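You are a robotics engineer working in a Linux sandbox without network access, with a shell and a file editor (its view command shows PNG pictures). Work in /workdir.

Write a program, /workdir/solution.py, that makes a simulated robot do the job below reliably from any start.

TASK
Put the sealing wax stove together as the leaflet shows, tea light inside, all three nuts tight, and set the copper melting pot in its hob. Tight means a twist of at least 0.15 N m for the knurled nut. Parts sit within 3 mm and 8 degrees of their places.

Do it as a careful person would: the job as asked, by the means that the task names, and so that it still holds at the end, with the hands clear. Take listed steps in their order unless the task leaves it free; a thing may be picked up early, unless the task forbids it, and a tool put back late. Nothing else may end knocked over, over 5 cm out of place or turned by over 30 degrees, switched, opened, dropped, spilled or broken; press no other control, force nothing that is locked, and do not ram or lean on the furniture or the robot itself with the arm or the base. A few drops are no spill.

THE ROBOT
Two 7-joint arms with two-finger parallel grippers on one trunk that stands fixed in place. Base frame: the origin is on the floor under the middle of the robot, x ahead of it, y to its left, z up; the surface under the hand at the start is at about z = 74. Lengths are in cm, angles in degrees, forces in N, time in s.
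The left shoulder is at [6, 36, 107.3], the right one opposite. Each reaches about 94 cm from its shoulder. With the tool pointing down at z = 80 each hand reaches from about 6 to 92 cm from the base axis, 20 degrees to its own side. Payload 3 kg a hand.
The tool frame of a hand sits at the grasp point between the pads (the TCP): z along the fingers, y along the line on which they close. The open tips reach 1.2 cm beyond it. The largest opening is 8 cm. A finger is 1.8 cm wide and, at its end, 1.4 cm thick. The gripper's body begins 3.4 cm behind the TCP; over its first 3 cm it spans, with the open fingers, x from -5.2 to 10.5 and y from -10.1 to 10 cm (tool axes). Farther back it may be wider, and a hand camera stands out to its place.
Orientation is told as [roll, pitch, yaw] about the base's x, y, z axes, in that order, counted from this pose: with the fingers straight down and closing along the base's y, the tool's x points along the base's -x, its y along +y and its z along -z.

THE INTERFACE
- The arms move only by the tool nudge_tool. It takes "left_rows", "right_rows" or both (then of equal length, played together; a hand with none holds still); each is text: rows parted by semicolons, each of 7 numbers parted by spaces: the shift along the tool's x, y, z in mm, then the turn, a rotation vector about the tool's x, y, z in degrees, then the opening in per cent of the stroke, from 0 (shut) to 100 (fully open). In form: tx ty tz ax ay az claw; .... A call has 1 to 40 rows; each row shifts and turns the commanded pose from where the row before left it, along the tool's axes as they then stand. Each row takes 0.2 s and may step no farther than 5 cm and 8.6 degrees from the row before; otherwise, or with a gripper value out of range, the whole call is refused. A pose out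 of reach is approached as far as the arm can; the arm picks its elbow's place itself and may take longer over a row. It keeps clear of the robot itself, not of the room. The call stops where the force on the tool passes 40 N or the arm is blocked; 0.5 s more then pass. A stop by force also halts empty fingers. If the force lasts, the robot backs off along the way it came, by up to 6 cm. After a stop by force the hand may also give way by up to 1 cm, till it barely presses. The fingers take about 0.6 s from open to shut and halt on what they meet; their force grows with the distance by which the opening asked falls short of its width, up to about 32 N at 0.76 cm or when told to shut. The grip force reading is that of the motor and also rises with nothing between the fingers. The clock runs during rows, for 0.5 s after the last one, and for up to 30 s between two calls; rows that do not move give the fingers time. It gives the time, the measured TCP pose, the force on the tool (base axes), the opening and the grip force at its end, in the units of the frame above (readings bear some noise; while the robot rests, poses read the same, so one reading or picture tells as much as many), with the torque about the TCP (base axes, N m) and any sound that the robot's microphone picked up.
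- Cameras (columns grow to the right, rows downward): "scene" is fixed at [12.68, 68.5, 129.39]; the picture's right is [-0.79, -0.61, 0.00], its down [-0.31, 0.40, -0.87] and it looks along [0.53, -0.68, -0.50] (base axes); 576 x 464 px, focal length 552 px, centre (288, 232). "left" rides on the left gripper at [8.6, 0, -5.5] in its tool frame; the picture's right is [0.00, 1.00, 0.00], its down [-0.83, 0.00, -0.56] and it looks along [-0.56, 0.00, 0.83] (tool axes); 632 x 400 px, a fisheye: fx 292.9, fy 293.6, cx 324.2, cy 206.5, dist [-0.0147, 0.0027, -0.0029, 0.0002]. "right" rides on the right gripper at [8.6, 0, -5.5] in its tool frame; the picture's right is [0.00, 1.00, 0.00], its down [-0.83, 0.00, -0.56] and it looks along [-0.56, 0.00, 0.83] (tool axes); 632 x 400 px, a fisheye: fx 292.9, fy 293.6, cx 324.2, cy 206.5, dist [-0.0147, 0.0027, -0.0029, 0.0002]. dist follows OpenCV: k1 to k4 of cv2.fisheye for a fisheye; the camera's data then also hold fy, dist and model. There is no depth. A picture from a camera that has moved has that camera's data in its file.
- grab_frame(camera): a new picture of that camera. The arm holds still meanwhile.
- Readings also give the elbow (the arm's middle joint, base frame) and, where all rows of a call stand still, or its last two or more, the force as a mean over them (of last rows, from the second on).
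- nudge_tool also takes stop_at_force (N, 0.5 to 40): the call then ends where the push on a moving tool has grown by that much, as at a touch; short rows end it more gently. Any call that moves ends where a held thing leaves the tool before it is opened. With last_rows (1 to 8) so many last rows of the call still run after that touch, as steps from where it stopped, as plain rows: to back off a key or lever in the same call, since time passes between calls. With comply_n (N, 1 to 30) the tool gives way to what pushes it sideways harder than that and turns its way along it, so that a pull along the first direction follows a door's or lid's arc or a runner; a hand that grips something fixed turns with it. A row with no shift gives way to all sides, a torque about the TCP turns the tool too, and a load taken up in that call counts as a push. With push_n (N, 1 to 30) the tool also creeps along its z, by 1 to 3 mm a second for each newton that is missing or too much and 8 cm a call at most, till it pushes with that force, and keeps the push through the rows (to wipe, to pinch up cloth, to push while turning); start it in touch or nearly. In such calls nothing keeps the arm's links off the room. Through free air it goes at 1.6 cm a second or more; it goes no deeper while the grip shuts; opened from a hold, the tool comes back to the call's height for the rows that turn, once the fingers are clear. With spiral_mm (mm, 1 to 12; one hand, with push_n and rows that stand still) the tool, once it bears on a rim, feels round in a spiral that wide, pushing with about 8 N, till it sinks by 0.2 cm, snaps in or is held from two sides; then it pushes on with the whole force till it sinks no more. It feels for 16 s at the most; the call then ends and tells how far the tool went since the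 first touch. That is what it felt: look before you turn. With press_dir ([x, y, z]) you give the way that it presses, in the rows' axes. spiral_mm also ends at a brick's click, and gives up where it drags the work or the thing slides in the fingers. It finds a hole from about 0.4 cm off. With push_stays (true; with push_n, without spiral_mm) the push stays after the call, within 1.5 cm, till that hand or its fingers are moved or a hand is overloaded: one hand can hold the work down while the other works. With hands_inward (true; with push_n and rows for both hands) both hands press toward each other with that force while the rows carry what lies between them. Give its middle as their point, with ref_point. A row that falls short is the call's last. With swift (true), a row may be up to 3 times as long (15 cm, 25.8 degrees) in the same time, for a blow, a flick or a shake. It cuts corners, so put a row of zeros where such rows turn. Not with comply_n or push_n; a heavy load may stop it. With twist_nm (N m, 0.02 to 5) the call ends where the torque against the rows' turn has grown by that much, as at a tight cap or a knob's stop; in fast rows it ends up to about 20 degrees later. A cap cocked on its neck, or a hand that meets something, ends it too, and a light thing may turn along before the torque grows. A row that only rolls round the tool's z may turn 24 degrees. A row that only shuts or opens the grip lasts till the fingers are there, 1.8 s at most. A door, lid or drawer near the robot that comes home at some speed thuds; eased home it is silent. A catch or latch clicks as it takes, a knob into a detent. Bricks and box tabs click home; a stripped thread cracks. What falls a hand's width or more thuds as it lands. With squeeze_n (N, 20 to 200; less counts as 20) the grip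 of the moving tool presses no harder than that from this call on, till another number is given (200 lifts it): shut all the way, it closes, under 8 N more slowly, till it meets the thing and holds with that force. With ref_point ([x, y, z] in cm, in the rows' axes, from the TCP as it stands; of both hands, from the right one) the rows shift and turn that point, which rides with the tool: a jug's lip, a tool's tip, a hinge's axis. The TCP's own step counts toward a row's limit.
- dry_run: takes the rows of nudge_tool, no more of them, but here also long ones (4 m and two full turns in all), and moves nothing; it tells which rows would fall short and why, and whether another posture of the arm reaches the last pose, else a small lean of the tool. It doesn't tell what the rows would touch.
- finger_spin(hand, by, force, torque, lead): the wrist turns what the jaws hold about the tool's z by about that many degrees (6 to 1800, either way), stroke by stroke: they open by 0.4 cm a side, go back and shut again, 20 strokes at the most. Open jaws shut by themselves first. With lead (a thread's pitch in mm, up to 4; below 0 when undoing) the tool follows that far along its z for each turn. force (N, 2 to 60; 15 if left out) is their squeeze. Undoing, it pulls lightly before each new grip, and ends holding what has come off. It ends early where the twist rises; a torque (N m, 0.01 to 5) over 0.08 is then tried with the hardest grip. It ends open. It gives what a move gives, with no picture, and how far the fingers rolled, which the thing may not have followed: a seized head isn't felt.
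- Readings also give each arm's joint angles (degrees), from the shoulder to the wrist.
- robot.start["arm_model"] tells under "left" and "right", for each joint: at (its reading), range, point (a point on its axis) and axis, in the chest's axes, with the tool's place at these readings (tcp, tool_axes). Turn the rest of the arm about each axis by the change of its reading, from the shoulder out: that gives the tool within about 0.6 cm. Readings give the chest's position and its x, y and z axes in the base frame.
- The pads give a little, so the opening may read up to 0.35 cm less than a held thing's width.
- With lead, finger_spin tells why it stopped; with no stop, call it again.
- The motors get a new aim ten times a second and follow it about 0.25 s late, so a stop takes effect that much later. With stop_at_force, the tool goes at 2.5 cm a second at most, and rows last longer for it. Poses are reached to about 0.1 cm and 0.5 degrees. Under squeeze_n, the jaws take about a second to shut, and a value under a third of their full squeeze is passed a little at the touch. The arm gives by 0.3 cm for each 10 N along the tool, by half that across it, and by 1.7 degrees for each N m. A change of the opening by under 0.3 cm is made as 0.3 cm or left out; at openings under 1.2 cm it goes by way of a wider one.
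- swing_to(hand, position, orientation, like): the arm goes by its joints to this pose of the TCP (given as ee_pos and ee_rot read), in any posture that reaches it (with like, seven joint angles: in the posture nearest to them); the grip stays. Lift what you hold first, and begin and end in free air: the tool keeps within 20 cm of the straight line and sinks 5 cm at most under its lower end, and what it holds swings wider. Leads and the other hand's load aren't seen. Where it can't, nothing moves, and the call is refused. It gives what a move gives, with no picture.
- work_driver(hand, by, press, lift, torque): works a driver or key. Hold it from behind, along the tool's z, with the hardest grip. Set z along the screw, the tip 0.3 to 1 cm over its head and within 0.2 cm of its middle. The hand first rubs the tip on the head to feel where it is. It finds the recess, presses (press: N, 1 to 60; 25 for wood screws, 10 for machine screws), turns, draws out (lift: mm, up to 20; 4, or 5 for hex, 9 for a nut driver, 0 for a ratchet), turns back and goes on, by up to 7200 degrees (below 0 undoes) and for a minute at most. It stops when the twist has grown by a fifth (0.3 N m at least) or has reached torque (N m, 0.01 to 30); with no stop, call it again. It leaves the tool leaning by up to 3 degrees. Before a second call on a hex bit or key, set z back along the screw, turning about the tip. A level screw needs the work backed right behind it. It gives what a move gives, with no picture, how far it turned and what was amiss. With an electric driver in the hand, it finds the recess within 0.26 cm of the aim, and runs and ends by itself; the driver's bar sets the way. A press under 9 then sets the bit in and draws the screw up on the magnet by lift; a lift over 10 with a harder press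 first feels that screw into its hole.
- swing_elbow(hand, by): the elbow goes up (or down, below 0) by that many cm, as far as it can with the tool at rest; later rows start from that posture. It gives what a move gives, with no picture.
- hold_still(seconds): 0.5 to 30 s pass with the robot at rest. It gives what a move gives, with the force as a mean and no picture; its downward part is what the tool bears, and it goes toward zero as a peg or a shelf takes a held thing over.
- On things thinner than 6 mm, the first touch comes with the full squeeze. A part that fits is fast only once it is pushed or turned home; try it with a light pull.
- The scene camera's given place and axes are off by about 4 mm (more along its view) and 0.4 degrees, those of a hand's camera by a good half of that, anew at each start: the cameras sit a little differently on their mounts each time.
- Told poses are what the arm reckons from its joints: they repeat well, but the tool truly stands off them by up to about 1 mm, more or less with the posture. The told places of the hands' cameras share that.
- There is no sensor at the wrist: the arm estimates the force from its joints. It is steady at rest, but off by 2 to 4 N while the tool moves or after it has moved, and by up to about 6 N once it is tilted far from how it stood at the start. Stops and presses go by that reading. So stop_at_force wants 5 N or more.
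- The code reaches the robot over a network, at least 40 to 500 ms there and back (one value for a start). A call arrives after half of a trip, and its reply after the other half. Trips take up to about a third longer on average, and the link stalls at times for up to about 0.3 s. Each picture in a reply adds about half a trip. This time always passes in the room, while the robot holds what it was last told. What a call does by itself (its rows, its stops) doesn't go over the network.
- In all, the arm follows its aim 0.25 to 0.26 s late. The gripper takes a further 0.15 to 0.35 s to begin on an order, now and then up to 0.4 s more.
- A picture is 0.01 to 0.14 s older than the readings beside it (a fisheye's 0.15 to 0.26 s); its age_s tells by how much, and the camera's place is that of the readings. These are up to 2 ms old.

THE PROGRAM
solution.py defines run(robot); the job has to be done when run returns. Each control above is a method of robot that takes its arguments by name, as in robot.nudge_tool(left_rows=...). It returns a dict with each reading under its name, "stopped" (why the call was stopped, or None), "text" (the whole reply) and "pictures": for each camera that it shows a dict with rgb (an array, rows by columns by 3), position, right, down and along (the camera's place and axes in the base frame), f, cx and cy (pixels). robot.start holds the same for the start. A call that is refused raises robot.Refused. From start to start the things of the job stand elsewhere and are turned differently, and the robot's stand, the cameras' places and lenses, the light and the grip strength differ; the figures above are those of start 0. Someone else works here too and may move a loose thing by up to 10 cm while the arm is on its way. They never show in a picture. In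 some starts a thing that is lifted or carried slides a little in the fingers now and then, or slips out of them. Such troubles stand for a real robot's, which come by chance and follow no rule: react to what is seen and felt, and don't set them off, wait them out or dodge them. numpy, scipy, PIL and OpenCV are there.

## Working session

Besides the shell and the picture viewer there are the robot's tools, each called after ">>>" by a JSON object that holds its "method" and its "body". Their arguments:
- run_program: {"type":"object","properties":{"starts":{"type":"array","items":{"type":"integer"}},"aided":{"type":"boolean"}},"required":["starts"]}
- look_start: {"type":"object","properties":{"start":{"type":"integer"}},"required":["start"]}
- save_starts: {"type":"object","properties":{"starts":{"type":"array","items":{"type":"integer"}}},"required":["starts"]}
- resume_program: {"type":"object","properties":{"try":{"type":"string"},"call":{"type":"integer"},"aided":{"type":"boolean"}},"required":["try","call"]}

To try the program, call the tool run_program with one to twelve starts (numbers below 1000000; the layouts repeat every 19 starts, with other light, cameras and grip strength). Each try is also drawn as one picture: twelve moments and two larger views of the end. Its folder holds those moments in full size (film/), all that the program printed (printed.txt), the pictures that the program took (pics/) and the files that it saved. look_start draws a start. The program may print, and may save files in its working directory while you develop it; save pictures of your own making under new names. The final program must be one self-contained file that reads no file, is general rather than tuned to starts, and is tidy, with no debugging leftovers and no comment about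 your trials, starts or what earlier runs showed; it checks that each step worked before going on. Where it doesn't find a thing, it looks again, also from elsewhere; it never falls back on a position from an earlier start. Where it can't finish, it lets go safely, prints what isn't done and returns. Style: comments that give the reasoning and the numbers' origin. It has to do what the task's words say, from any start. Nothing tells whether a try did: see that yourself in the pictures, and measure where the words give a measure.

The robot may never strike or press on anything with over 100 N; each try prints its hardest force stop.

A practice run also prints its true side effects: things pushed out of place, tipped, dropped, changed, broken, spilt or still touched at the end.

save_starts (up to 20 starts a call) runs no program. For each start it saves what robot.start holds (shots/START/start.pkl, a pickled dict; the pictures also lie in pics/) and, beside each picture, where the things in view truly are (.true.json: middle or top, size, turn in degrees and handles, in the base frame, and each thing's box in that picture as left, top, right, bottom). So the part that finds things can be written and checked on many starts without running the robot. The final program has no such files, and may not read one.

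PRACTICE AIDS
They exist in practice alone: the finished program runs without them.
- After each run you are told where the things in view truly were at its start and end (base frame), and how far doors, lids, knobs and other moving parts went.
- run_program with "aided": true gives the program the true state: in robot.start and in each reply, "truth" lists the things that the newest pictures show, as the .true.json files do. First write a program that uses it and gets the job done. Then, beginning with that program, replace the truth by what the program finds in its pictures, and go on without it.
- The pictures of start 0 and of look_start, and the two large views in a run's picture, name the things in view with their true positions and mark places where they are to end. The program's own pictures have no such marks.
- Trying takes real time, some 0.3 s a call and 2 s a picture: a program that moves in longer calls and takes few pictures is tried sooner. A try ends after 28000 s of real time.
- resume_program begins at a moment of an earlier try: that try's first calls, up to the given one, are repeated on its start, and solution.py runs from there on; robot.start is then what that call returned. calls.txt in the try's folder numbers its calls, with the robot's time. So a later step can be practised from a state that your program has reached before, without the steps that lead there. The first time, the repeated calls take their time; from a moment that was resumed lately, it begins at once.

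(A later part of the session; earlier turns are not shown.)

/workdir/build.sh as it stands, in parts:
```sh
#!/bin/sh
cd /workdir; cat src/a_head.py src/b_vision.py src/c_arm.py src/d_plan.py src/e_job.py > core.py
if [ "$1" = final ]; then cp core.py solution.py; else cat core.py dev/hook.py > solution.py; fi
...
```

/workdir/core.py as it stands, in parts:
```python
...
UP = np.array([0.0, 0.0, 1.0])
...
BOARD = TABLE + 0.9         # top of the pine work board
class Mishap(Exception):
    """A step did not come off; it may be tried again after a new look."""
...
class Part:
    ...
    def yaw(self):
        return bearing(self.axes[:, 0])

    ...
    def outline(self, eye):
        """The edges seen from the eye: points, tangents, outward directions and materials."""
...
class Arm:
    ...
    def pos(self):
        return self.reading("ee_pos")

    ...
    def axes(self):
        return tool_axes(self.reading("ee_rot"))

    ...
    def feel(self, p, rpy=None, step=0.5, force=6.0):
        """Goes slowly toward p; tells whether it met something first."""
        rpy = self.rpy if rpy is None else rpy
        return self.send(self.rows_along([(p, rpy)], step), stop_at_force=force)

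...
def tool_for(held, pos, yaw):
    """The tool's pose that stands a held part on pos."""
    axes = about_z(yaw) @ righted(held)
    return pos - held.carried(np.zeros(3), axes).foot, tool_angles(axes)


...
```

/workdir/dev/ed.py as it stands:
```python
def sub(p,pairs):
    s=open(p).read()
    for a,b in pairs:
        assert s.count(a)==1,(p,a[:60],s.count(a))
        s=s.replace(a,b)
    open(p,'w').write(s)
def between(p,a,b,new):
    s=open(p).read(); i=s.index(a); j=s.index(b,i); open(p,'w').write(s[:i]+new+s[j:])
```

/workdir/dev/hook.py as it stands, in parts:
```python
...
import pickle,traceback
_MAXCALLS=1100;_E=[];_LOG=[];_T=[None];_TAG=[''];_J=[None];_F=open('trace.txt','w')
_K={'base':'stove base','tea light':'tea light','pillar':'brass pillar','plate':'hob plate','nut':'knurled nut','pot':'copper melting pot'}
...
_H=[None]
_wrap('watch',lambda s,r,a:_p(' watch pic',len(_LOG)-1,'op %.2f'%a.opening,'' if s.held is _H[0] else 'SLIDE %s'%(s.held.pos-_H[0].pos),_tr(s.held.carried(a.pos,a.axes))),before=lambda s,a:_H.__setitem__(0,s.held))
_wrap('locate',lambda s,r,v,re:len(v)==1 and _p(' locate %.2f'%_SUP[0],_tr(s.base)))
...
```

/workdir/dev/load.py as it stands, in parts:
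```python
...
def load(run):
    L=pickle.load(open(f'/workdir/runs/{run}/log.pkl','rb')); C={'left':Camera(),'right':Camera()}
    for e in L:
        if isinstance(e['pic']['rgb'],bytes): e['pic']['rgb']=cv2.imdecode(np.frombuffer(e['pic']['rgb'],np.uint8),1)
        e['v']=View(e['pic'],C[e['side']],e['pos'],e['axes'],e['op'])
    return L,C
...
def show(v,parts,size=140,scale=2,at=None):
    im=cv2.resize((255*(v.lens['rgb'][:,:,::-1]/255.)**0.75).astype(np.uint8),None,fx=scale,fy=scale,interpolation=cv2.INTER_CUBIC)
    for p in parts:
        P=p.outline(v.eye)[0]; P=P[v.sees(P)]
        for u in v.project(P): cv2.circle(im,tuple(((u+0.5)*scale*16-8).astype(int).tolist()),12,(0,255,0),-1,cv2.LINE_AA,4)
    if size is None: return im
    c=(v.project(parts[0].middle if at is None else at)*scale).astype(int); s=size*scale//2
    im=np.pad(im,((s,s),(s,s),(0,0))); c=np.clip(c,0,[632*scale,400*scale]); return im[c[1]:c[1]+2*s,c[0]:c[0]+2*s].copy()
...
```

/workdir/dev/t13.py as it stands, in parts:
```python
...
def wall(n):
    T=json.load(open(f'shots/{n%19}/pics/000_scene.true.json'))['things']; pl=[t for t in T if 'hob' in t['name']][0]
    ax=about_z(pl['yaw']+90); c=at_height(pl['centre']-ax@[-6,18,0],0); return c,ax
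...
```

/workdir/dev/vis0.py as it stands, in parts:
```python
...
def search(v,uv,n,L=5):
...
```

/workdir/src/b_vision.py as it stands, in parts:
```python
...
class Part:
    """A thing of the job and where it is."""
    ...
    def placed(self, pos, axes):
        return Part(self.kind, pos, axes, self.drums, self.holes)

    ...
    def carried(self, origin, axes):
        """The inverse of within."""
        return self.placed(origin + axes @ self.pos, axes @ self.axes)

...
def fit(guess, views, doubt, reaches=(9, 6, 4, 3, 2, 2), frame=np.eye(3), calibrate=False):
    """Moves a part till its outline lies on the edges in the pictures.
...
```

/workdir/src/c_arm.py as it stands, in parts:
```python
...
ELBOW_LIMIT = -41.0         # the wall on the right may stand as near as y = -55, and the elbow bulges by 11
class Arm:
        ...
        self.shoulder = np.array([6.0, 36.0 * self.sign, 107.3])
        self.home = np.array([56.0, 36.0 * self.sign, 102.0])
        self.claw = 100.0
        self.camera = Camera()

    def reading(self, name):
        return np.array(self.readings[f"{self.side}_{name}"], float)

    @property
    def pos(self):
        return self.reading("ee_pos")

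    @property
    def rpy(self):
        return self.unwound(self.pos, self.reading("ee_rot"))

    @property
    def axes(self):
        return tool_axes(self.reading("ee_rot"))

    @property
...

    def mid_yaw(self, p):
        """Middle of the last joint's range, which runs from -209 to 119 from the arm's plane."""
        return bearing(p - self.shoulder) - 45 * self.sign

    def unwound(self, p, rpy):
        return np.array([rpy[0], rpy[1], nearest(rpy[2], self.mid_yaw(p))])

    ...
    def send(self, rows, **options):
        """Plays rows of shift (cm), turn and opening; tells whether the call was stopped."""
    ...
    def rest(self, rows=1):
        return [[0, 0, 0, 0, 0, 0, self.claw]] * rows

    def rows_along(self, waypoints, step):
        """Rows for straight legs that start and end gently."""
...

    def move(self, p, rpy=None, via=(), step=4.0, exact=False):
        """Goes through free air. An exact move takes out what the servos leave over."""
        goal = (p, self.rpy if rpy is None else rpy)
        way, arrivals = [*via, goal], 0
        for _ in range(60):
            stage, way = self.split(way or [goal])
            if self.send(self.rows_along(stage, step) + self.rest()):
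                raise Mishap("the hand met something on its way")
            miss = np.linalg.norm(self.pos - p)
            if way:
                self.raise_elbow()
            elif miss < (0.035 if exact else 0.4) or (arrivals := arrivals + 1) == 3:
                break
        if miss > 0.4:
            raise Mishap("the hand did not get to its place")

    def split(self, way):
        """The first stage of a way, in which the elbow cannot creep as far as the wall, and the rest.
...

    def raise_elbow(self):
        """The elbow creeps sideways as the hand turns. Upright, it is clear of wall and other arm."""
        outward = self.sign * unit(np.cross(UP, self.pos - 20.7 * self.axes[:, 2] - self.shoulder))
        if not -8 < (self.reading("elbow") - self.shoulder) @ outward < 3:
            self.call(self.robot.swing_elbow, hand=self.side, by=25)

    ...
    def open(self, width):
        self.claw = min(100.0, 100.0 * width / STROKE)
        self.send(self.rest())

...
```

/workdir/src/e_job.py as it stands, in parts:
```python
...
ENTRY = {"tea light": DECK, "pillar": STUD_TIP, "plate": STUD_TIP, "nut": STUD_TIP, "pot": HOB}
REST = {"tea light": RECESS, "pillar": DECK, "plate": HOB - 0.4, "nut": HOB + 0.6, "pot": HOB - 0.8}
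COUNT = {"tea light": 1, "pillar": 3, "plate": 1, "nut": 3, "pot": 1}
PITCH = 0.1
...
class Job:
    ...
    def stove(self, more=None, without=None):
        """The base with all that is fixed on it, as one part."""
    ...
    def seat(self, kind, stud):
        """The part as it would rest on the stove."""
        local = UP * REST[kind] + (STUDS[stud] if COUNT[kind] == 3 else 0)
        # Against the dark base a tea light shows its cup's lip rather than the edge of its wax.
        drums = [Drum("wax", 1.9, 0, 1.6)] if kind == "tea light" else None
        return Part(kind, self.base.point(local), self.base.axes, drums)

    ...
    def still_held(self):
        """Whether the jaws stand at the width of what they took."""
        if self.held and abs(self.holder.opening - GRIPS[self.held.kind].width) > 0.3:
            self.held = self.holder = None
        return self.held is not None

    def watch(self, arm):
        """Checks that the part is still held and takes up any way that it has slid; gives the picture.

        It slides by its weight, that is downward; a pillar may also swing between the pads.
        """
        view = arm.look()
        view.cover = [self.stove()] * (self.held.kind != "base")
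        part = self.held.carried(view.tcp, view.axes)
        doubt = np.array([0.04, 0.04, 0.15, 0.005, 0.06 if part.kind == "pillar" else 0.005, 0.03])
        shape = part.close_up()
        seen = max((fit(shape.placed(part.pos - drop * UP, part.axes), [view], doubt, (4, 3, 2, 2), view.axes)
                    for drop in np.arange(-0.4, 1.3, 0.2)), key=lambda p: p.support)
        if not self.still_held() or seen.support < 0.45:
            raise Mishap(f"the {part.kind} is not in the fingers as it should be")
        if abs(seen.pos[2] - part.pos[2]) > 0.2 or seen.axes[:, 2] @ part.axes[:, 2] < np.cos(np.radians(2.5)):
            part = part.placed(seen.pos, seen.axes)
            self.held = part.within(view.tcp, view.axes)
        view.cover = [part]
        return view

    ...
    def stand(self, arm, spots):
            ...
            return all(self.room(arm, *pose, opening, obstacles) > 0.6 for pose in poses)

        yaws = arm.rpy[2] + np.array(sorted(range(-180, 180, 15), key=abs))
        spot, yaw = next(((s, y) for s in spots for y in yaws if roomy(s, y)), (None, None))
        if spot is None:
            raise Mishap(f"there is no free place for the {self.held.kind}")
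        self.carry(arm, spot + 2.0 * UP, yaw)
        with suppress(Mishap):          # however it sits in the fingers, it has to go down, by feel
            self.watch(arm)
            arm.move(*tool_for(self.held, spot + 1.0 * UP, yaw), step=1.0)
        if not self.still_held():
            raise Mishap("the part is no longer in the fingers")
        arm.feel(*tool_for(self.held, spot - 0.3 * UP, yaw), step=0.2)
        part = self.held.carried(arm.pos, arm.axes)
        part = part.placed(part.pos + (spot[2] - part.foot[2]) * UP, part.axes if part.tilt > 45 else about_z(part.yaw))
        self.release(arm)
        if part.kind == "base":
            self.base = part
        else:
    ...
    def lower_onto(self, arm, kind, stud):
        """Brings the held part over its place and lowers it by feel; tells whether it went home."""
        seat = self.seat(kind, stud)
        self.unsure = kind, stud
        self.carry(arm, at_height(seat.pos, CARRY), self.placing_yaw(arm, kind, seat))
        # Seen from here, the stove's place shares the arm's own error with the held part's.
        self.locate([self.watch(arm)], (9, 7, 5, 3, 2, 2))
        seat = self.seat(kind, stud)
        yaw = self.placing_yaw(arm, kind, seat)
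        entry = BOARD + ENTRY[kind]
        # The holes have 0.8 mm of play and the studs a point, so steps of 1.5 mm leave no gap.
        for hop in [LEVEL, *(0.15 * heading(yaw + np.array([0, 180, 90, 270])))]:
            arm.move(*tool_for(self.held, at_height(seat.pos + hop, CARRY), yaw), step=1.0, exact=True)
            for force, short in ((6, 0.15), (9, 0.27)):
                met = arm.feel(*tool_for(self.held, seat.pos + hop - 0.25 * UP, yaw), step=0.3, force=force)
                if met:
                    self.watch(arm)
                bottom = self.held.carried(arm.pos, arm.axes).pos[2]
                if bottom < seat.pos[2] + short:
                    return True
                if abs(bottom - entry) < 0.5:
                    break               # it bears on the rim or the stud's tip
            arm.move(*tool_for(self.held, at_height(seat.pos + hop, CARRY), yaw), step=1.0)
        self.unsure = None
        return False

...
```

```bash
cd /workdir && python - <<'E'
import sys; sys.path.insert(0,'dev')
from ed import *
between('src/c_arm.py','    def move(self, p, rpy=None','    def raise_elbow','''    def follow(self, way, step):
        """Plays the legs of a way, and stops to right the elbow before it can creep as far as the wall.

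        At worst it creeps by 0.6 of the hand's shift, 0.35 a degree of lean and 0.15 a degree of yaw.
        """
        def play(legs):
            if self.send(self.rows_along(legs, step) + self.rest()):
                raise Mishap("the hand met something on its way")

        legs, p, rpy, free = [], self.pos, self.rpy, self.elbow_room
        for goal, goal_rpy in way:
            goal_rpy = self.unwound(goal, goal_rpy)
            creep = 0.6 * max(0.0, p[1] - goal[1]) + np.abs(goal_rpy - rpy) @ (0.35, 0.35, 0.15)
            while creep > free + 1:
                p, rpy = p + (goal - p) * free / creep, rpy + (goal_rpy - rpy) * free / creep
                play(legs + [(p, rpy)])
                self.raise_elbow()
                legs, creep, free = [], creep - free, self.elbow_room
            legs.append((goal, goal_rpy))
            p, rpy, free = goal, goal_rpy, max(0.0, free - creep)
        play(legs)

    def move(self, p, rpy=None, via=(), step=4.0, exact=False):
        """Goes through free air. An exact move takes out what the servos leave over."""
        rpy = self.rpy if rpy is None else rpy
        for _ in range(3):
            self.follow([*via, (p, rpy)], step)
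            via, miss = (), np.linalg.norm(self.pos - p)
            if miss < (0.035 if exact else 0.4):
                return
        if miss > 0.4:
            raise Mishap("the hand did not get to its place")

''')
sub('src/c_arm.py',[('''    def mid_yaw(self, p):''','''    @property
    def elbow_room(self):
        return max(3.0, self.reading("elbow")[1] - ELBOW_LIMIT)

    def mid_yaw(self, p):''')])
E
cat >> dev/hook.py <<'E'
_run2=run
def run(robot):
    try: _run2(robot)
    finally:
        y=np.array([e[3]['right_elbow'][1] for e in _E]); print('min right elbow y %.1f at call %d; swings %d'%(y.min(),_E[y.argmin()][0],sum(e[1]=='swing_elbow' for e in _E)))
E
sed -i 's/_MAXCALLS=1100/_MAXCALLS=1500/' dev/hook.py; ./build.sh; awk 'length>120' core.py
```

```text
1479 core.py
```

>>> {"method": "run_program", "body": {"starts": [60,63,50,58], "aided": true}}

```text
start 60: the program ran to its end; ended at 1213 s after 713 calls; force stops 0; side effects: none; picture: runs/031_start60/film.png
truly, at the start (base frame, cm): stove base middle [64.9, -9.7, 79.0], turned 78.0 degrees; tea light middle [63.2, -44.0, 75.7], turned -90.0 degrees; brass pillar middle [72.1, 11.3, 77.2], turned -115.0 degrees; brass pillar middle [59.3, 15.2, 77.2], turned -16.0 degrees; brass pillar middle [53.6, 13.1, 76.3], turned 172.0 degrees; hob plate middle [63.3, 5.4, 76.5], turned -90.0 degrees; copper melting pot middle [73.2, -47.0, 76.2], turned 96.0 degrees; knurled nut middle [64.9, -24.4, 75.6], turned -136.0 degrees; knurled nut middle [63.5, -30.8, 75.6], turned 17.0 degrees; knurled nut middle [76.8, -29.6, 75.6], turned -164.0 degrees; stove work board middle [69.4, -12.6, 75.1], turned -90.0 degrees
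truly, at the end (base frame, cm): stove base middle [61.5, -11.6, 79.0], turned 72.0 degrees; brass pillar middle [62.4, -16.0, 79.4], turned -32.0 degrees; brass pillar middle [57.1, -10.2, 79.4], turned 150.0 degrees; hob plate middle [61.5, -11.6, 81.9], turned -48.0 degrees; copper melting pot middle [61.5, -11.6, 82.5], turned 153.0 degrees; knurled nut middle [64.9, -8.5, 82.8], turned 143.0 degrees; knurled nut middle [57.1, -10.2, 82.8], turned 15.0 degrees; knurled nut middle [62.5, -16.1, 82.8], turned -179.0 degrees; stove work board middle [69.5, -12.6, 75.1], turned -90.0 degrees; blue tape gun middle [71.3, 65.7, 76.9], turned 5.0 degrees
melting pot: the pot is not in the fingers as it should be
The stove is built.
min right elbow y -37.7 at call 106; swings 24

start 63: the program ran to its end; ended at 1140 s after 789 calls; force stops 0; side effects: none; picture: runs/031_start63/film.png
truly, at the start (base frame, cm): stove base middle [63.5, 8.4, 79.0], turned -92.0 degrees; tea light middle [68.0, -23.9, 75.7], turned -24.0 degrees; brass pillar middle [79.8, 24.1, 77.2], turned -164.0 degrees; brass pillar middle [75.2, 5.0, 77.2], turned -119.0 degrees; brass pillar middle [51.6, 5.4, 76.3], turned -150.0 degrees; hob plate middle [65.0, 26.3, 76.5], turned -92.0 degrees; copper melting pot middle [75.2, -16.5, 76.2], turned -13.0 degrees; knurled nut middle [67.2, -6.5, 75.6], turned 39.0 degrees; knurled nut middle [55.3, -17.5, 75.6], turned 52.0 degrees; knurled nut middle [58.2, -27.3, 75.6], turned 62.0 degrees; stove work board middle [70.3, 8.1, 75.1], turned -92.0 degrees
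truly, at the end (base frame, cm): stove base middle [63.7, 8.7, 79.0], turned -91.0 degrees; tea light middle [63.7, 8.7, 77.4], turned 21.0 degrees; brass pillar middle [68.3, 8.5, 79.4], turned 175.0 degrees; brass pillar middle [61.5, 12.7, 79.4], turned -101.0 degrees; brass pillar middle [61.3, 4.7, 79.4], turned -170.0 degrees; hob plate middle [63.8, 8.7, 81.9], turned -92.0 degrees; copper melting pot middle [63.7, 8.7, 82.5], turned -29.0 degrees; knurled nut middle [61.5, 12.7, 82.8], turned -3.0 degrees; knurled nut middle [61.3, 4.7, 82.8], turned 40.0 degrees; knurled nut middle [68.3, 8.6, 82.8], turned 55.0 degrees; stove work board middle [70.4, 8.1, 75.1], turned -92.0 degrees
The stove is built.
min right elbow y -37.5 at call 74; swings 14

start 50: the program ran to its end; ended at 1355 s after 926 calls; force stops 0; side effects: none; picture: runs/031_start50/film.png
truly, at the start (base frame, cm): stove base middle [78.4, -0.5, 79.0], turned 5.0 degrees; tea light middle [67.5, -30.1, 75.7], turned 149.0 degrees; brass pillar middle [73.0, 33.3, 77.2], turned -171.0 degrees; brass pillar middle [69.1, -1.7, 77.2], turned -94.0 degrees; brass pillar middle [78.0, 19.9, 77.2], turned 119.0 degrees; hob plate middle [68.8, 20.4, 76.5], turned -90.0 degrees; copper melting pot middle [77.9, -32.4, 76.2], turned -2.0 degrees; knurled nut middle [81.3, 12.1, 75.6], turned -90.0 degrees; knurled nut middle [59.5, -24.3, 75.1], turned -106.0 degrees; knurled nut middle [59.5, -16.1, 75.1], turned 52.0 degrees; stove work board middle [74.8, 2.4, 75.1], turned -90.0 degrees
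truly, at the end (base frame, cm): stove base middle [66.7, -0.3, 79.0], turned 2.0 degrees; tea light middle [66.7, -0.3, 77.4], turned -178.0 degrees; brass pillar middle [70.7, -2.4, 79.4], turned 169.0 degrees; brass pillar middle [66.5, 4.2, 79.4], turned -109.0 degrees; brass pillar middle [62.8, -2.7, 79.4], turned 100.0 degrees; hob plate middle [66.7, -0.3, 81.9], turned -118.0 degrees; copper melting pot middle [66.7, -0.3, 82.5], turned 29.0 degrees; knurled nut middle [62.8, -2.8, 82.8], turned -132.0 degrees; knurled nut middle [70.7, -2.5, 82.8], turned -130.0 degrees; knurled nut middle [66.5, 4.3, 82.8], turned 11.0 degrees
hob plate: the plate does not sit in its place
The stove is built.
min right elbow y -37.2 at call 119; swings 26

start 58: the program ran to its end; ended at 1362 s after 884 calls; force stops 0; side effects: none; picture: runs/031_start58/film.png
truly, at the start (base frame, cm): stove base middle [82.7, 0.0, 79.0], turned 61.0 degrees; tea light middle [66.5, -19.4, 75.7], turned -94.0 degrees; brass pillar middle [79.8, 28.4, 77.2], turned 77.0 degrees; brass pillar middle [84.0, 25.5, 77.2], turned -50.0 degrees; brass pillar middle [79.8, 13.7, 77.2], turned -103.0 degrees; hob plate middle [69.5, 22.8, 76.5], turned -94.0 degrees; copper melting pot middle [78.9, -19.0, 76.2], turned -101.0 degrees; knurled nut middle [67.0, -2.6, 75.6], turned 128.0 degrees; knurled nut middle [59.8, -28.0, 75.6], turned 150.0 degrees; knurled nut middle [67.4, -11.9, 75.6], turned -154.0 degrees; stove work board middle [74.3, 4.5, 75.1], turned -94.0 degrees
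truly, at the end (base frame, cm): stove base middle [66.1, 0.1, 79.0], turned 63.0 degrees; tea light middle [66.0, 0.1, 77.4], turned -22.0 degrees; brass pillar middle [66.3, -4.4, 79.4], turned 47.0 degrees; brass pillar middle [62.0, 2.2, 79.4], turned -61.0 degrees; brass pillar middle [69.9, 2.6, 79.4], turned -116.0 degrees; hob plate middle [66.1, 0.1, 81.9], turned -57.0 degrees; copper melting pot middle [66.0, 0.1, 82.5], turned -83.0 degrees; knurled nut middle [62.0, 2.2, 82.8], turned 47.0 degrees; knurled nut middle [66.3, -4.5, 82.8], turned 125.0 degrees; knurled nut middle [69.9, 2.6, 82.8], turned 154.0 degrees
nut 3: the nut does not sit in its place
The stove is built.
min right elbow y -37.6 at call 571; swings 15
```

```bash
cd /workdir && for r in 60 50 58; do echo "=== $r"; grep -B14 -A22 '!!' runs/031_start$r/trace.txt | grep -v stroke | cut -c1-220; done
```

```text
=== 60
1100.2 == melting pot call 644
1111.0  examine right pot [ 73.28 -46.91  74.9 ] err [-0.02 -0.01 -0.  ] tilt 0/0
1111.0  pick pot [ 73.28 -46.91  77.4 ] [  0   0 345]
1123.3  picked, hover support 0.92
1128.6  watch pic 101 op 4.07  err [ 0.03 -0.04  0.04] tilt 0/1
1128.6  locate 0.73 err [-0.    0.01  0.05] tilt 0/0 dyaw 0.3
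1132.7   #666 STOP row 13 (right hand): f 
1136.3   feel True left 0.17 [-1.1 -0.1  0.5] [-0.08 -0.2   0.02]
1136.3 !! MISHAP in watch the pot is not in the fingers as it should be pic 102 call 667 [(array([ 55.97,  36.01, 101.98]), array([ 0. ,  0.2, -0.1]), 0.0), (array([ 61.54, -11.66,  83.78]), array([ 0.4,  0. , 42.3]), 4.
1149.2 survey 
1160.2  watch pic 107 op 4.07  err [-0.02  0.06  0.04] tilt 0/0
1161.8   #684 STOP row 8 (right hand): fo 
1164.3   feel True left 0.35 [-0.7  1.   0.9] [-0.08 -0.26 -0.27]
1167.4  stood at [ 58.49 -35.73  79.96]
1175.1  examine right pot [ 58.58 -35.7   74.9 ] err [-0.02  0.    0.  ] tilt 0/0
1175.1  pick pot [ 58.58 -35.7   77.4 ] [0 0 0]
1187.6  picked, hover support 0.89
1193.5  watch pic 111 op 4.07  err [ 0.04  0.02 -0.03] tilt 0/0
1193.5  locate 0.72 err [-0.    0.02  0.05] tilt 0/0 dyaw 0.3
1199.7   feel False left 0.14 [-0.6 -0.1  4. ] [ 0.   -0.35 -0.1 ]
1199.7  lowered True [ 61.5  -11.55  83.74] [-0.1  0.  42.2] high -0.11
1208.5  inspect right 0.79 [ 61.46 -11.59] 43 err [-0.04  0.01  0.05] tilt 0/0 dyaw 0.5
1208.5  confirm ('pot', 0) True 0.82 [-0.09  0.04  0.13]
=== 50
 515.6   feel True left 1.79 [ 1.  -0.4  0.4] [ 0.09 -0.05 -0.1 ]
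 515.6  watch pic 87 op 4.33  err [-0.05 -0.05  0.24] tilt 0/1 dyaw -0.5
 519.2   #364 STOP row 8 (left hand): for 
 521.4   feel True left 1.97 [ 0.6 -0.6 -0.6] [ 0.1  -0.17 -0.04]
 521.4  watch pic 88 op 4.37  err [-0.03  0.03  0.3 ] tilt 0/2 dyaw -0.5
 523.0  lowered False [69.63  1.98 84.77] [  0.8   0.3 -52.2] high 2.89
 527.8  watch pic 89 op 4.33 SLIDE [-0.05  0.    0.37] err [-0.06 -0.06  0.09] tilt 1/1 dyaw 0.2
 529.0   #372 STOP row 8 (left hand): for 
 531.6   feel True left 0.41 [ 0.1 -0.1 -0.7] [-0.07 -0.05 -0.01]
 534.5  stood at [71.36 22.66 79.35]
 537.7   elbow left [30.51, 25.29, 126.09]
 541.8  inspect left 0.86 [66.87 -0.07] 98 err [-0.03  0.03  0.05] tilt 0/0 dyaw 0.9
 547.6  inspect left 0.92 [66.85 -0.07] 98 err [-0.05  0.03  0.05] tilt 0/0 dyaw 0.9
 547.6  confirm ('plate', 0) False 0.11 [ 0.19 -0.12 -0.04]
 547.6 !! MISHAP in mount the plate does not sit in its place pic 93 call 383 [(array([66.29, -1.4 , 92.04]), array([   0. ,   -0.2, -115.4]), 5.55), (array([ 56.  , -35.96, 102.01]), array([ 0.1, -0.2,  0. ]), 2.52)]
 547.6   elbow left [29.72, 25.5, 127.09]
 560.9 survey pla(68,20|0.86) pot(78,-32|0.94) nut(62,-17|0.87) nut(62,-25|0.87) nut(81,12|0.76)
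 576.2  examine left plate [68.43 20.42 76.35] err [0.04 0.02 0.05] tilt 0/0 dyaw 0.2
 576.2  pick plate [68.96 16.8  76.85] [0.   0.   8.21]
 576.2   elbow left [28.7, 33.58, 130.68]
 588.7  picked, hover support 0.86
 593.4  watch pic 101 op 4.33  err [ 0.04 -0.01  0.06] tilt 0/1 dyaw -0.2
 593.4  locate 0.71 err [-0.    0.03  0.05] tilt 0/0 dyaw 1.1
 596.7   #413 STOP row 11 (left hand): fo 
 599.5   feel True left 0.71 [-0.4  0.3  2.1] [-0.01 -0.13 -0.05]
 599.5  watch pic 102 op 4.33  err [0.   0.03 0.08] tilt 0/0 dyaw 0.3
 599.5   #415 STOP row 4 (left hand): for 
 601.2   feel True left 0.48 [-2.   0.6  3.4] [-0.03 -0.32 -0.03]
 601.2  watch pic 103 op 4.37 SLIDE [-0.03 -0.01 -0.22] err [0.05 0.01 0.27] tilt 0/3 dyaw 0.2
 604.0   #419 STOP row 12 (left hand): fo 
 607.2   feel True left 0.54 [ 1.2 -1.4  1.9] [ 0.11 -0.01  0.  ]
 607.2  watch pic 104 op 4.37  err [ 0.   -0.    0.19] tilt 0/1 dyaw 0.4
 607.2   #421 STOP row 3 (left hand): for 
 608.9   feel True left 0.52 [ 1.3 -1.   1. ] [ 0.15 -0.03 -0.02]
 608.9  watch pic 105 op 4.33  err [0.02 0.04 0.26] tilt 0/1 dyaw 0.4
 608.9  lowered True [67.49 -3.68 82.24] [ 0.  -0.9  8. ] high 0.26
 616.8  inspect left 0.80 [66.88 -0.07] 98 err [-0.02  0.03  0.05] tilt 0/0 dyaw -0.2
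=== 58
 743.3   #470 STOP row 7 (right hand): fo 
 745.4   feel True left 0.99 [ 0.8  1.3 -0.5] [-0.05  0.14  0.09]
 745.4  watch pic 105 op 2.36  err [-0.01 -0.03  0.24] tilt 0/2
 750.3   #476 STOP row 8 (right hand): fo 
 752.5   feel True left 0.98 [0.5 0.7 0.7] [-0.01  0.05  0.15]
 752.5  watch pic 106 op 2.36  err [-0.02  0.02  0.23] tilt 0/3
 754.3  lowered False [66.09 -4.21 85.94] [ 0.   0.1 29.7] high 1.83
 759.3  watch pic 107 op 2.36  err [-0.01 -0.    0.26] tilt 0/3
 760.7   #484 STOP row 6 (right hand): fo 
 762.6   feel True left 0.58 [2.2 1.3 0. ] [-0.01  0.23  0.03]
 765.7  stood at [ 67.92 -12.31  79.09]
 771.9  inspect right 0.72 [65.77  0.  ] 34 err [ 0.07 -0.1   0.05] tilt 0/0 dyaw 0.4
 778.1  inspect right 0.71 [65.77  0.02] 34 err [ 0.07 -0.08  0.05] tilt 0/0 dyaw 0.1
 778.1  confirm ('nut', 2) False 0.05 [-0.01 -0.2   0.55]
 778.1 !! MISHAP in mount the nut does not sit in its place pic 111 call 494 [(array([ 56.1,  35.9, 102.2]), array([0.5, 0.1, 0. ]), 5.46), (array([65.06,  1.37, 92.07]), array([ -0.1,  -0.1, 116.2]), 3.57)]
 791.7 survey pot(79,-19|0.93) nut(68,-12|0.95)
 819.6  examine right nut [ 67.93 -12.4   74.9 ] err [0.03 0.   0.  ] tilt 0/0
 819.6  pick nut [ 67.93 -12.4   76.35] [ 0  0 75]
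 831.1  picked, hover support 0.92
 835.5  watch pic 119 op 2.41  err [-0.   -0.   -0.05] tilt 0/0
 835.5  locate 0.64 err [ 0.08 -0.03  0.05] tilt 0/0 dyaw -0.7
 839.1   #523 STOP row 8 (right hand): fo 
 841.6   feel True left 0.24 [1.3 1.1 1.7] [-0.05  0.07  0.02]
 841.6  watch pic 120 op 2.41  err [-0.06 -0.07 -0.01] tilt 0/0
 841.6  lowered True [66.08 -4.54 84.25] [-0.4  0.1 30.1] high -0.01
 850.9  inspect right 0.72 [65.75 -0.02] 34 err [ 0.05 -0.12  0.05] tilt 0/0 dyaw 0.4
 850.9  confirm ('nut', 2) True 0.92 [ 0.04 -0.    0.21]
 850.9 == running down nut 3 call 530
 855.3   elbow right [29.11, -25.9, 128.08]
 928.4  inspect right 0.71 [65.92 -0.01] 33 err [ 0.02 -0.01  0.05] tilt 0/0 dyaw -0.2
```

```bash
cd /workdir && sed -n '/== hob plate/,/!!/p' runs/031_start50/trace.txt | grep -v "STOP" | cut -c1-150 | head -50; echo; sed -n '/== nut 3/,/!!/p' runs/031_start58/trace.txt | grep -v "STOP" | cut -c1-150 | head -50
```

```text
 395.1 == hob plate call 256
 395.1   elbow left [30.21, 25.21, 126.3]
 401.7  examine left plate [68.78 20.42 76.39] err [-0.02  0.02  0.09] tilt 0/0 dyaw 0.1
 401.7  pick plate [70.6  23.59 76.9 ] [  0.     0.   -29.89]
 413.3  picked, hover support 0.89
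 418.2  watch pic 69 op 4.33  err [-0.05 -0.05  0.13] tilt 0/0 dyaw -0.3
 418.2  locate 0.89 err [-0.03 -0.03  0.05] tilt 0/0 dyaw 1.6
 424.7   feel True left 0.28 [-0.4  0.5  2.1] [ 0.02 -0.2  -0.05]
 424.7  watch pic 70 op 4.37 SLIDE [ 0.01 -0.02 -0.34] err [-0.08 -0.05  0.2 ] tilt 1/3 dyaw -0.9
 426.4   feel True left 0.57 [-1.7 -0.5  1.2] [-0.02 -0.35 -0.06]
 426.4  watch pic 71 op 4.33  err [-0.07  0.02  0.2 ] tilt 0/1 dyaw -1.1
 433.2   feel True left 2.01 [ 0.8  0.7 -0.7] [-0.08 -0.1  -0.01]
 433.2  watch pic 72 op 4.33  err [-0.07  0.01  0.27] tilt 0/2 dyaw -0.6
 440.6   feel True left 0.72 [ 0.7 -0.8 -2.9] [ 0.02 -0.14  0.04]
 440.6  watch pic 73 op 4.33  err [ 0.   -0.04  0.17] tilt 0/2 dyaw -1.3
 442.6   feel True left 0.56 [ 0.1 -0.7 -1.8] [-0.08 -0.12  0.01]
 442.6  watch pic 74 op 4.33  err [-0.02  0.    0.24] tilt 0/2 dyaw -1.2
 447.2   feel True left 2.02 [-1.3  0.6  0.3] [-0.01 -0.19 -0.07]
 447.2  watch pic 75 op 4.33  err [-0.04 -0.05  0.28] tilt 0/2 dyaw -1.2
 453.8   feel True left 2.03 [0.3 0.  1.8] [-0.05 -0.09 -0.11]
 453.8  watch pic 76 op 4.33  err [-0.02 -0.05  0.29] tilt 0/2 dyaw -0.7
 455.4  lowered False [69.63  1.97 84.73] [  1.    0.2 -54. ] high 2.84
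 458.8  watch pic 77 op 4.33  err [-0.04  0.03  0.22] tilt 0/2 dyaw -0.7
 458.8  locate 0.90 err [-0.05 -0.01  0.05] tilt 0/0 dyaw 0.6
 464.1   feel True left 1.96 [-2.5 -0.1  0.9] [ 0.   -0.4  -0.14]
 464.1  watch pic 78 op 4.33  err [-0.04 -0.04  0.21] tilt 0/1 dyaw -0.5
 470.6   feel True left 1.99 [-0.6 -1.1  0.8] [ 0.04 -0.24 -0.03]
 470.6  watch pic 79 op 4.33  err [-0.08 -0.02  0.25] tilt 0/2 dyaw -0.7
 477.1   feel True left 2.02 [ 1.2 -1.1 -0.1] [ 0.07 -0.13 -0.1 ]
 477.1  watch pic 80 op 4.33  err [-0.04 -0.05  0.17] tilt 0/1 dyaw -0.4
 481.9   feel True left 1.96 [-1.6  1.3 -0.6] [-0.07 -0.36 -0.03]
 481.9  watch pic 81 op 4.33  err [-0.03  0.04  0.21] tilt 1/2 dyaw -0.5
 486.7   feel True left 1.92 [-1.9  0.7  0.3] [-0.24 -0.26 -0.08]
 486.7  watch pic 82 op 4.33  err [-0.08  0.03  0.27] tilt 0/2 dyaw -1.0
 488.3  lowered False [69.58  2.12 84.75] [  0.9   0.  -52.1] high 2.87
 490.5  watch pic 83 op 4.33  err [-0.03 -0.01  0.25] tilt 0/2 dyaw -0.3
 490.5  locate 0.89 err [-0.05 -0.03  0.05] tilt 0/0 dyaw 0.6
 495.8   feel True left 1.88 [ 0.2  0.7 -1.3] [-0.21 -0.06 -0.06]
 495.8  watch pic 84 op 4.33  err [0.   0.01 0.25] tilt 0/2 dyaw -0.5
 502.5   feel True left 2.03 [-0.2  1.6  0.2] [-0.15 -0.27 -0.06]
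 502.5  watch pic 85 op 4.33  err [-0.04  0.    0.19] tilt 0/1 dyaw -1.0
 509.0   feel True left 1.99 [-0.2  2.3  2.1] [-0.24 -0.17 -0.03]
 509.0  watch pic 86 op 4.33  err [-0.05 -0.02  0.24] tilt 0/1 dyaw -1.1
 515.6   feel True left 1.79 [ 1.  -0.4  0.4] [ 0.09 -0.05 -0.1 ]
 515.6  watch pic 87 op 4.33  err [-0.05 -0.05  0.24] tilt 0/1 dyaw -0.5
 521.4   feel True left 1.97 [ 0.6 -0.6 -0.6] [ 0.1  -0.17 -0.04]
 521.4  watch pic 88 op 4.37  err [-0.03  0.03  0.3 ] tilt 0/2 dyaw -0.5
 523.0  lowered False [69.63  1.98 84.77] [  0.8   0.3 -52.2] high 2.89
 527.8  watch pic 89 op 4.33 SLIDE [-0.05  0.    0.37] err [-0.06 -0.06  0.09] tilt 1/1 dyaw 0.2
 531.6   feel True left 0.41 [ 0.1 -0.1 -0.7] [-0.07 -0.05 -0.01]

 621.9 == nut 3 call 371
 630.7  examine right nut [ 59.83 -28.03  74.9 ] err [ 0.03 -0.03  0.  ] tilt 0/0
 630.7  pick nut [ 59.83 -28.03  76.35] [ 0  0 15]
 642.8  picked, hover support 0.93
 648.4  watch pic 89 op 2.36  err [0.03 0.01 0.24] tilt 0/0
 648.4  locate 0.65 err [0.06 0.01 0.05] tilt 0/0 dyaw -0.4
 654.3   feel True left 0.48 [0.8 2.8 1.1] [-0.26  0.09  0.12]
 654.3  watch pic 90 op 2.36  err [ 0.04 -0.05  0.23] tilt 0/0
 659.1   feel True left 1.02 [-0.1  2.   0.3] [-0.17 -0.06  0.2 ]
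 659.1  watch pic 91 op 2.36  err [ 0.07 -0.02  0.27] tilt 0/3
 666.2   feel True left 1.03 [0.3 2.2 0.5] [-0.17 -0.03  0.03]
 666.2  watch pic 92 op 2.36  err [-0.   -0.04  0.28] tilt 0/3
 673.1   feel True left 0.99 [1.7 1.6 0.8] [-0.02  0.2   0.15]
 673.1  watch pic 93 op 2.36  err [0.04 0.01 0.24] tilt 0/4
 680.0   feel True left 0.99 [1.2 0.  0.9] [0.05 0.01 0.15]
 680.0  watch pic 94 op 2.36  err [0.03 0.03 0.24] tilt 0/3
 681.8  lowered False [66.36 -3.45 85.99] [-0.1  0.2 30.1] high 1.88
 685.5  watch pic 95 op 2.36  err [ 0.06 -0.05  0.26] tilt 0/4
 685.5  locate 0.68 err [-0.05 -0.04  0.05] tilt 0/0 dyaw -1.1
 690.6   feel True left 0.49 [1.4 0.8 2. ] [0.03 0.31 0.19]
 690.6  watch pic 96 op 2.36  err [ 0.05 -0.03  0.24] tilt 0/0
 697.4   feel True left 1.02 [1.3 1.2 0.6] [-0.04  0.11  0.11]
 697.4  watch pic 97 op 2.36  err [ 0.05 -0.06  0.27] tilt 0/2
 704.3   feel True left 1.01 [2.  2.1 1. ] [-0.07  0.19  0.17]
 704.3  watch pic 98 op 2.36  err [ 0.   -0.01  0.26] tilt 0/2
 711.4   feel True left 1.01 [2.4 1.3 0.5] [-0.09  0.28  0.16]
 711.4  watch pic 99 op 2.36  err [ 0.03 -0.01  0.26] tilt 0/2
 718.3   feel True left 0.97 [0.4 1.  0.9] [-0.03  0.05  0.11]
 718.3  watch pic 100 op 2.36  err [-0.01 -0.02  0.22] tilt 0/2
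 720.1  lowered False [66.15 -3.88 85.91] [-0.1  0.6 29.8] high 1.80
 722.6  watch pic 101 op 2.36  err [ 0.   -0.04  0.25] tilt 0/2
 722.6  locate 0.66 err [-0.01 -0.03  0.05] tilt 0/0 dyaw -0.9
 726.6   feel True left 0.51 [1.1 1.1 2. ] [-0.07  0.17  0.18]
 726.6  watch pic 102 op 2.36  err [-0.03 -0.    0.26] tilt 0/0
 731.4   feel True left 1.01 [0.3 2.  1.4] [-0.07  0.09  0.19]
 731.4  watch pic 103 op 2.36  err [ 0.01 -0.03  0.26] tilt 0/2
 738.3   feel True left 1.01 [0.7 1.9 0.9] [-0.05  0.08  0.18]
 738.3  watch pic 104 op 2.36  err [ 0.03 -0.05  0.26] tilt 0/2
 745.4   feel True left 0.99 [ 0.8  1.3 -0.5] [-0.05  0.14  0.09]
 745.4  watch pic 105 op 2.36  err [-0.01 -0.03  0.24] tilt 0/2
 752.5   feel True left 0.98 [0.5 0.7 0.7] [-0.01  0.05  0.15]
 752.5  watch pic 106 op 2.36  err [-0.02  0.02  0.23] tilt 0/3
 754.3  lowered False [66.09 -4.21 85.94] [ 0.   0.1 29.7] high 1.83
 759.3  watch pic 107 op 2.36  err [-0.01 -0.    0.26] tilt 0/3
 762.6   feel True left 0.58 [2.2 1.3 0. ] [-0.01  0.23  0.03]
 765.7  stood at [ 67.92 -12.31  79.09]
 771.9  inspect right 0.72 [65.77  0.  ] 34 err [ 0.07 -0.1   0.05] tilt 0/0 dyaw 0.4
 778.1  inspect right 0.71 [65.77  0.02] 34 err [ 0.07 -0.08  0.05] tilt 0/0 dyaw 0.1
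 778.1  confirm ('nut', 2) False 0.05 [-0.01 -0.2   0.55]
 778.1 !! MISHAP in mount the nut does not sit in its place pic 111 call 494 [(array([ 56.1,  35.9, 102.2]), array([0.5, 0.1, 0. ]), 5.46), (array([65
```

```bash
cd /workdir/dev && cat > t41.py <<'E'
import glob,re,collections,numpy as np
D=collections.defaultdict(list)
for f in sorted(glob.glob('/workdir/runs/01[6-8]_*/trace.txt')+glob.glob('/workdir/runs/02[6]_*/trace.txt')+glob.glob('/workdir/runs/031_*/trace.txt')):
    L=open(f).read().split('\n'); kind=None; on=False
    for i,l in enumerate(L):
        if ' pick ' in l: kind=l.split()[2]; on=False
        if ' locate ' in l: on=True
        if 'lowered True' in l or '!!' in l: on=False
        m=re.search(r'feel True left (-?[\d.]+)',l)
        if m and on and 'watch' in L[i+1]:
            e=re.search(r'err \[(.*?)\]',L[i+1]); s=re.search(r'SLIDE \[(.*?)\]',L[i+1])
            if e: 
                est=float(m[1])-0.25-(float(s[1].split()[2]) if s else 0); D[kind].append((est,est-float(e[1].split()[2])))
for k,v in D.items():
    v=np.array(v); v=v[v[:,0]<1.2]; print(k,len(v))
    for lo,hi in ((-1,.15),(.15,.3),(.3,.42),(.42,1.2)):
        s=v[(v[:,1]>=lo)&(v[:,1]<hi)]
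        if len(s): print('   true high %.2f..%.2f n=%d  est: %s'%(lo,hi,len(s),np.percentile(s[:,0],[0,5,50,95,100]).round(2)))
E
python t41.py
cat > t42.py <<'E'
from load import *
exec(open('/workdir/src/c_arm.py').read()+open('/workdir/src/d_plan.py').read()+open('/workdir/src/e_job.py').read())
L,C=load('031_start60'); ims=[]
for i in (101,102):
    e=L[i]; v=e['v']; v.camera.error=e['err']; J=Job.__new__(Job); J.base=Part('base',*e['base']); J.mounted=dict(e['mounted'])
    v.cover=[J.stove()]; part=Part(*e['held']).carried(v.tcp,v.axes)
    for d in (-.2,0,.2):
        s=fit(part.placed(part.pos-d*UP,part.axes),[v],np.array([0.04, 0.04, 0.15, 0.005, 0.005, 0.03]),(4,3,2,2),v.axes); print(i,d,s.pos-part.pos,s.support)
    ims.append(show(v,[part],260,2))
cv2.imwrite('o.png',np.hstack(ims))
E
python t42.py
```

```text
pillar 39
   true high -1.00..0.15 n=39  est: [-0.03 -0.03  0.02  0.21  0.24]
plate 32
   true high -1.00..0.15 n=16  est: [-0.01  0.01  0.07  0.31  0.32]
   true high 0.15..0.30 n=4  est: [0.21 0.23 0.41 0.47 0.47]
   true high 0.30..0.42 n=12  est: [0.24 0.25 0.4  0.49 0.5 ]
nut 88
   true high -1.00..0.15 n=49  est: [-0.06 -0.04  0.    0.23  0.26]
   true high 0.30..0.42 n=8  est: [0.36 0.37 0.4  0.45 0.46]
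   true high 0.42..1.20 n=31  est: [0.43 0.44 0.5  0.77 0.78]
tea 24
   true high -1.00..0.15 n=12  est: [-0.02 -0.01  0.    0.06  0.1 ]
   true high 0.15..0.30 n=3  est: [0.26 0.27 0.32 0.33 0.33]
   true high 0.30..0.42 n=9  est: [0.25 0.25 0.3  0.42 0.42]
pot 8
   true high -1.00..0.15 n=6  est: [-0.13 -0.12 -0.1   0.1   0.16]
   true high 0.42..1.20 n=2  est: [0.44 0.45 0.5  0.56 0.57]
101 -0.2 [0.06 0.07 0.09] 0.5625
101 0 [0.06 0.07 0.08] 0.5393258426966292
101 0.2 [0.05 0.06 0.08] 0.5260115606936416
102 -0.2 [0.06 0.09 0.06] 0.3706293706293706
102 0 [0.07 0.09 0.05] 0.3776223776223776
102 0.2 [0.07 0.09 0.05] 0.26717557251908397
```

View /workdir/dev/o.png

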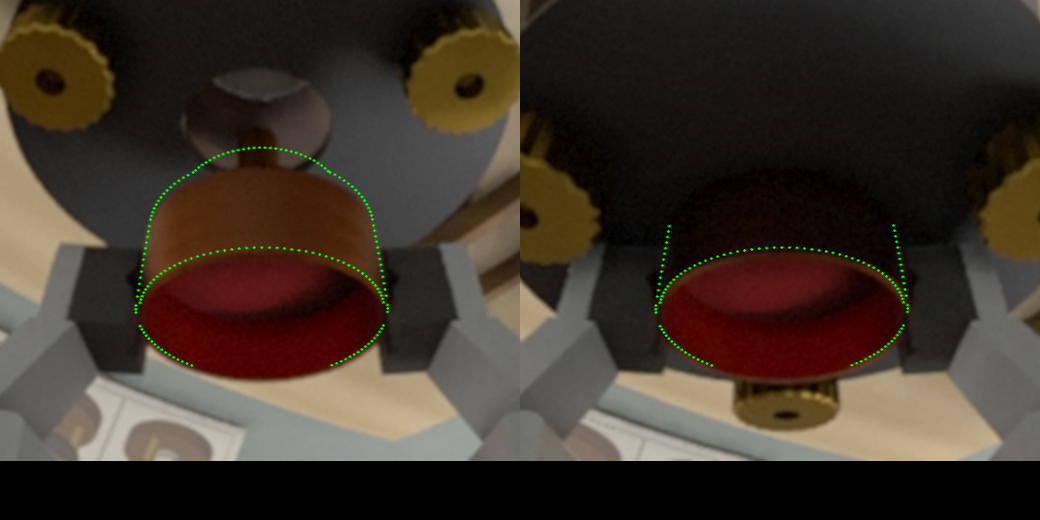

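```bash
cd /workdir && python - <<'E'
import sys; sys.path.insert(0,'dev')
from ed import *
sub('src/e_job.py',[
('''COUNT = {"tea light": 1,''','''# A part that stops this short of its rest has entered, and settles once it is let go.
SHORT = {"tea light": 0.27, "pillar": 0.5, "plate": 0.55, "nut": 0.31, "pot": 0.35}
COUNT = {"tea light": 1,'''),
('''    def watch(self, arm):
''','''    def watch(self, arm, in_touch=False):
'''),
('''        It slides by its weight, that is downward; a pillar may also swing between the pads.
''','''        It slides by its weight, that is downward; a pillar may also swing between the pads. In
        touch with the stove it may mirror the dark plate and show too little of its outline.
'''),
('''        if not self.still_held() or seen.support < 0.45:
            raise Mishap(f"the {part.kind} is not in the fingers as it should be")
        if abs(seen.pos[2] - part.pos[2]) > 0.2 or seen.axes[:, 2] @ part.axes[:, 2] < np.cos(np.radians(2.5)):
''','''        plain = seen.support > 0.42
        if not self.still_held() or not (plain or in_touch):
            raise Mishap(f"the {part.kind} is not in the fingers as it should be")
        swung = seen.axes[:, 2] @ part.axes[:, 2] < np.cos(np.radians(2.5))
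        if plain and (swung or abs(seen.pos[2] - part.pos[2]) > 0.2):
'''),
('''((6, 0.15), (9, 0.27)):''','''((6, 0.15), (9, SHORT[kind])):'''),
('''                if met:
                    self.watch(arm)
''','''                if met:
                    self.watch(arm, in_touch=True)
'''),
('''                if abs(bottom - entry) < 0.5:
''','''                if bottom > max(BOARD + ENTRY[kind] - 0.5, seat.pos[2] + SHORT[kind] + 0.1):
'''),
('''        entry = BOARD + ENTRY[kind]
''',''),
('''                met = arm.feel(*tool_for(self.held, seat.pos + hop - 0.25 * UP, yaw), step=0.3, force=force)
                if met:
''','''                if arm.feel(*tool_for(self.held, seat.pos + hop - 0.25 * UP, yaw), step=0.3, force=force):
'''),
])
E
sed -i "s/^_wrap('watch',lambda s,r,a:/_wrap('watch',lambda s,r,a,**k:/; s/before=lambda s,a:_H.__setitem__/before=lambda s,a,**k:_H.__setitem__/" dev/hook.py
./build.sh; awk 'length>120' core.py; sed -n '/def lower_onto/,/the nuts/p' core.py
```

```text
1482 core.py
    def lower_onto(self, arm, kind, stud):
        """Brings the held part over its place and lowers it by feel; tells whether it went home."""
        seat = self.seat(kind, stud)
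        self.unsure = kind, stud
        self.carry(arm, at_height(seat.pos, CARRY), self.placing_yaw(arm, kind, seat))
        # Seen from here, the stove's place shares the arm's own error with the held part's.
        self.locate([self.watch(arm)], (9, 7, 5, 3, 2, 2))
        seat = self.seat(kind, stud)
        yaw = self.placing_yaw(arm, kind, seat)
        # The holes have 0.8 mm of play and the studs a point, so steps of 1.5 mm leave no gap.
        for hop in [LEVEL, *(0.15 * heading(yaw + np.array([0, 180, 90, 270])))]:
            arm.move(*tool_for(self.held, at_height(seat.pos + hop, CARRY), yaw), step=1.0, exact=True)
            for force, short in ((6, 0.15), (9, SHORT[kind])):
                if arm.feel(*tool_for(self.held, seat.pos + hop - 0.25 * UP, yaw), step=0.3, force=force):
                    self.watch(arm, in_touch=True)
                bottom = self.held.carried(arm.pos, arm.axes).pos[2]
                if bottom < seat.pos[2] + short:
                    return True
                if bottom > max(BOARD + ENTRY[kind] - 0.5, seat.pos[2] + SHORT[kind] + 0.1):
                    break               # it bears on the rim or the stud's tip
            arm.move(*tool_for(self.held, at_height(seat.pos + hop, CARRY), yaw), step=1.0)
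        self.unsure = None
        return False

    def is_seated(self, arm, kind, stud):
        seat = self.seat(kind, stud)
        local = self.base.local(seat.pos)
        if not self.confirm(arm, (kind, stud), seat):
            return False
        self.mounted[kind, stud], self.unsure = local, None
        return True

    def mount(self, kind, stud):
        if self.unsure and self.is_seated(self.best_arm(self.base.pos), kind, stud):
            return
        arm = self.take(kind)
        if any(self.lower_onto(arm, kind, stud) for _ in range(3)):
            self.release(arm, 0.25 if kind == "pot" else 0.55)
        else:
            self.put_down()         # perhaps an earlier one has the place already
        if not self.is_seated(arm, kind, stud):
            raise Mishap(f"the {kind} does not sit in its place")

    # ------------------------------------------------------------ the nuts
```

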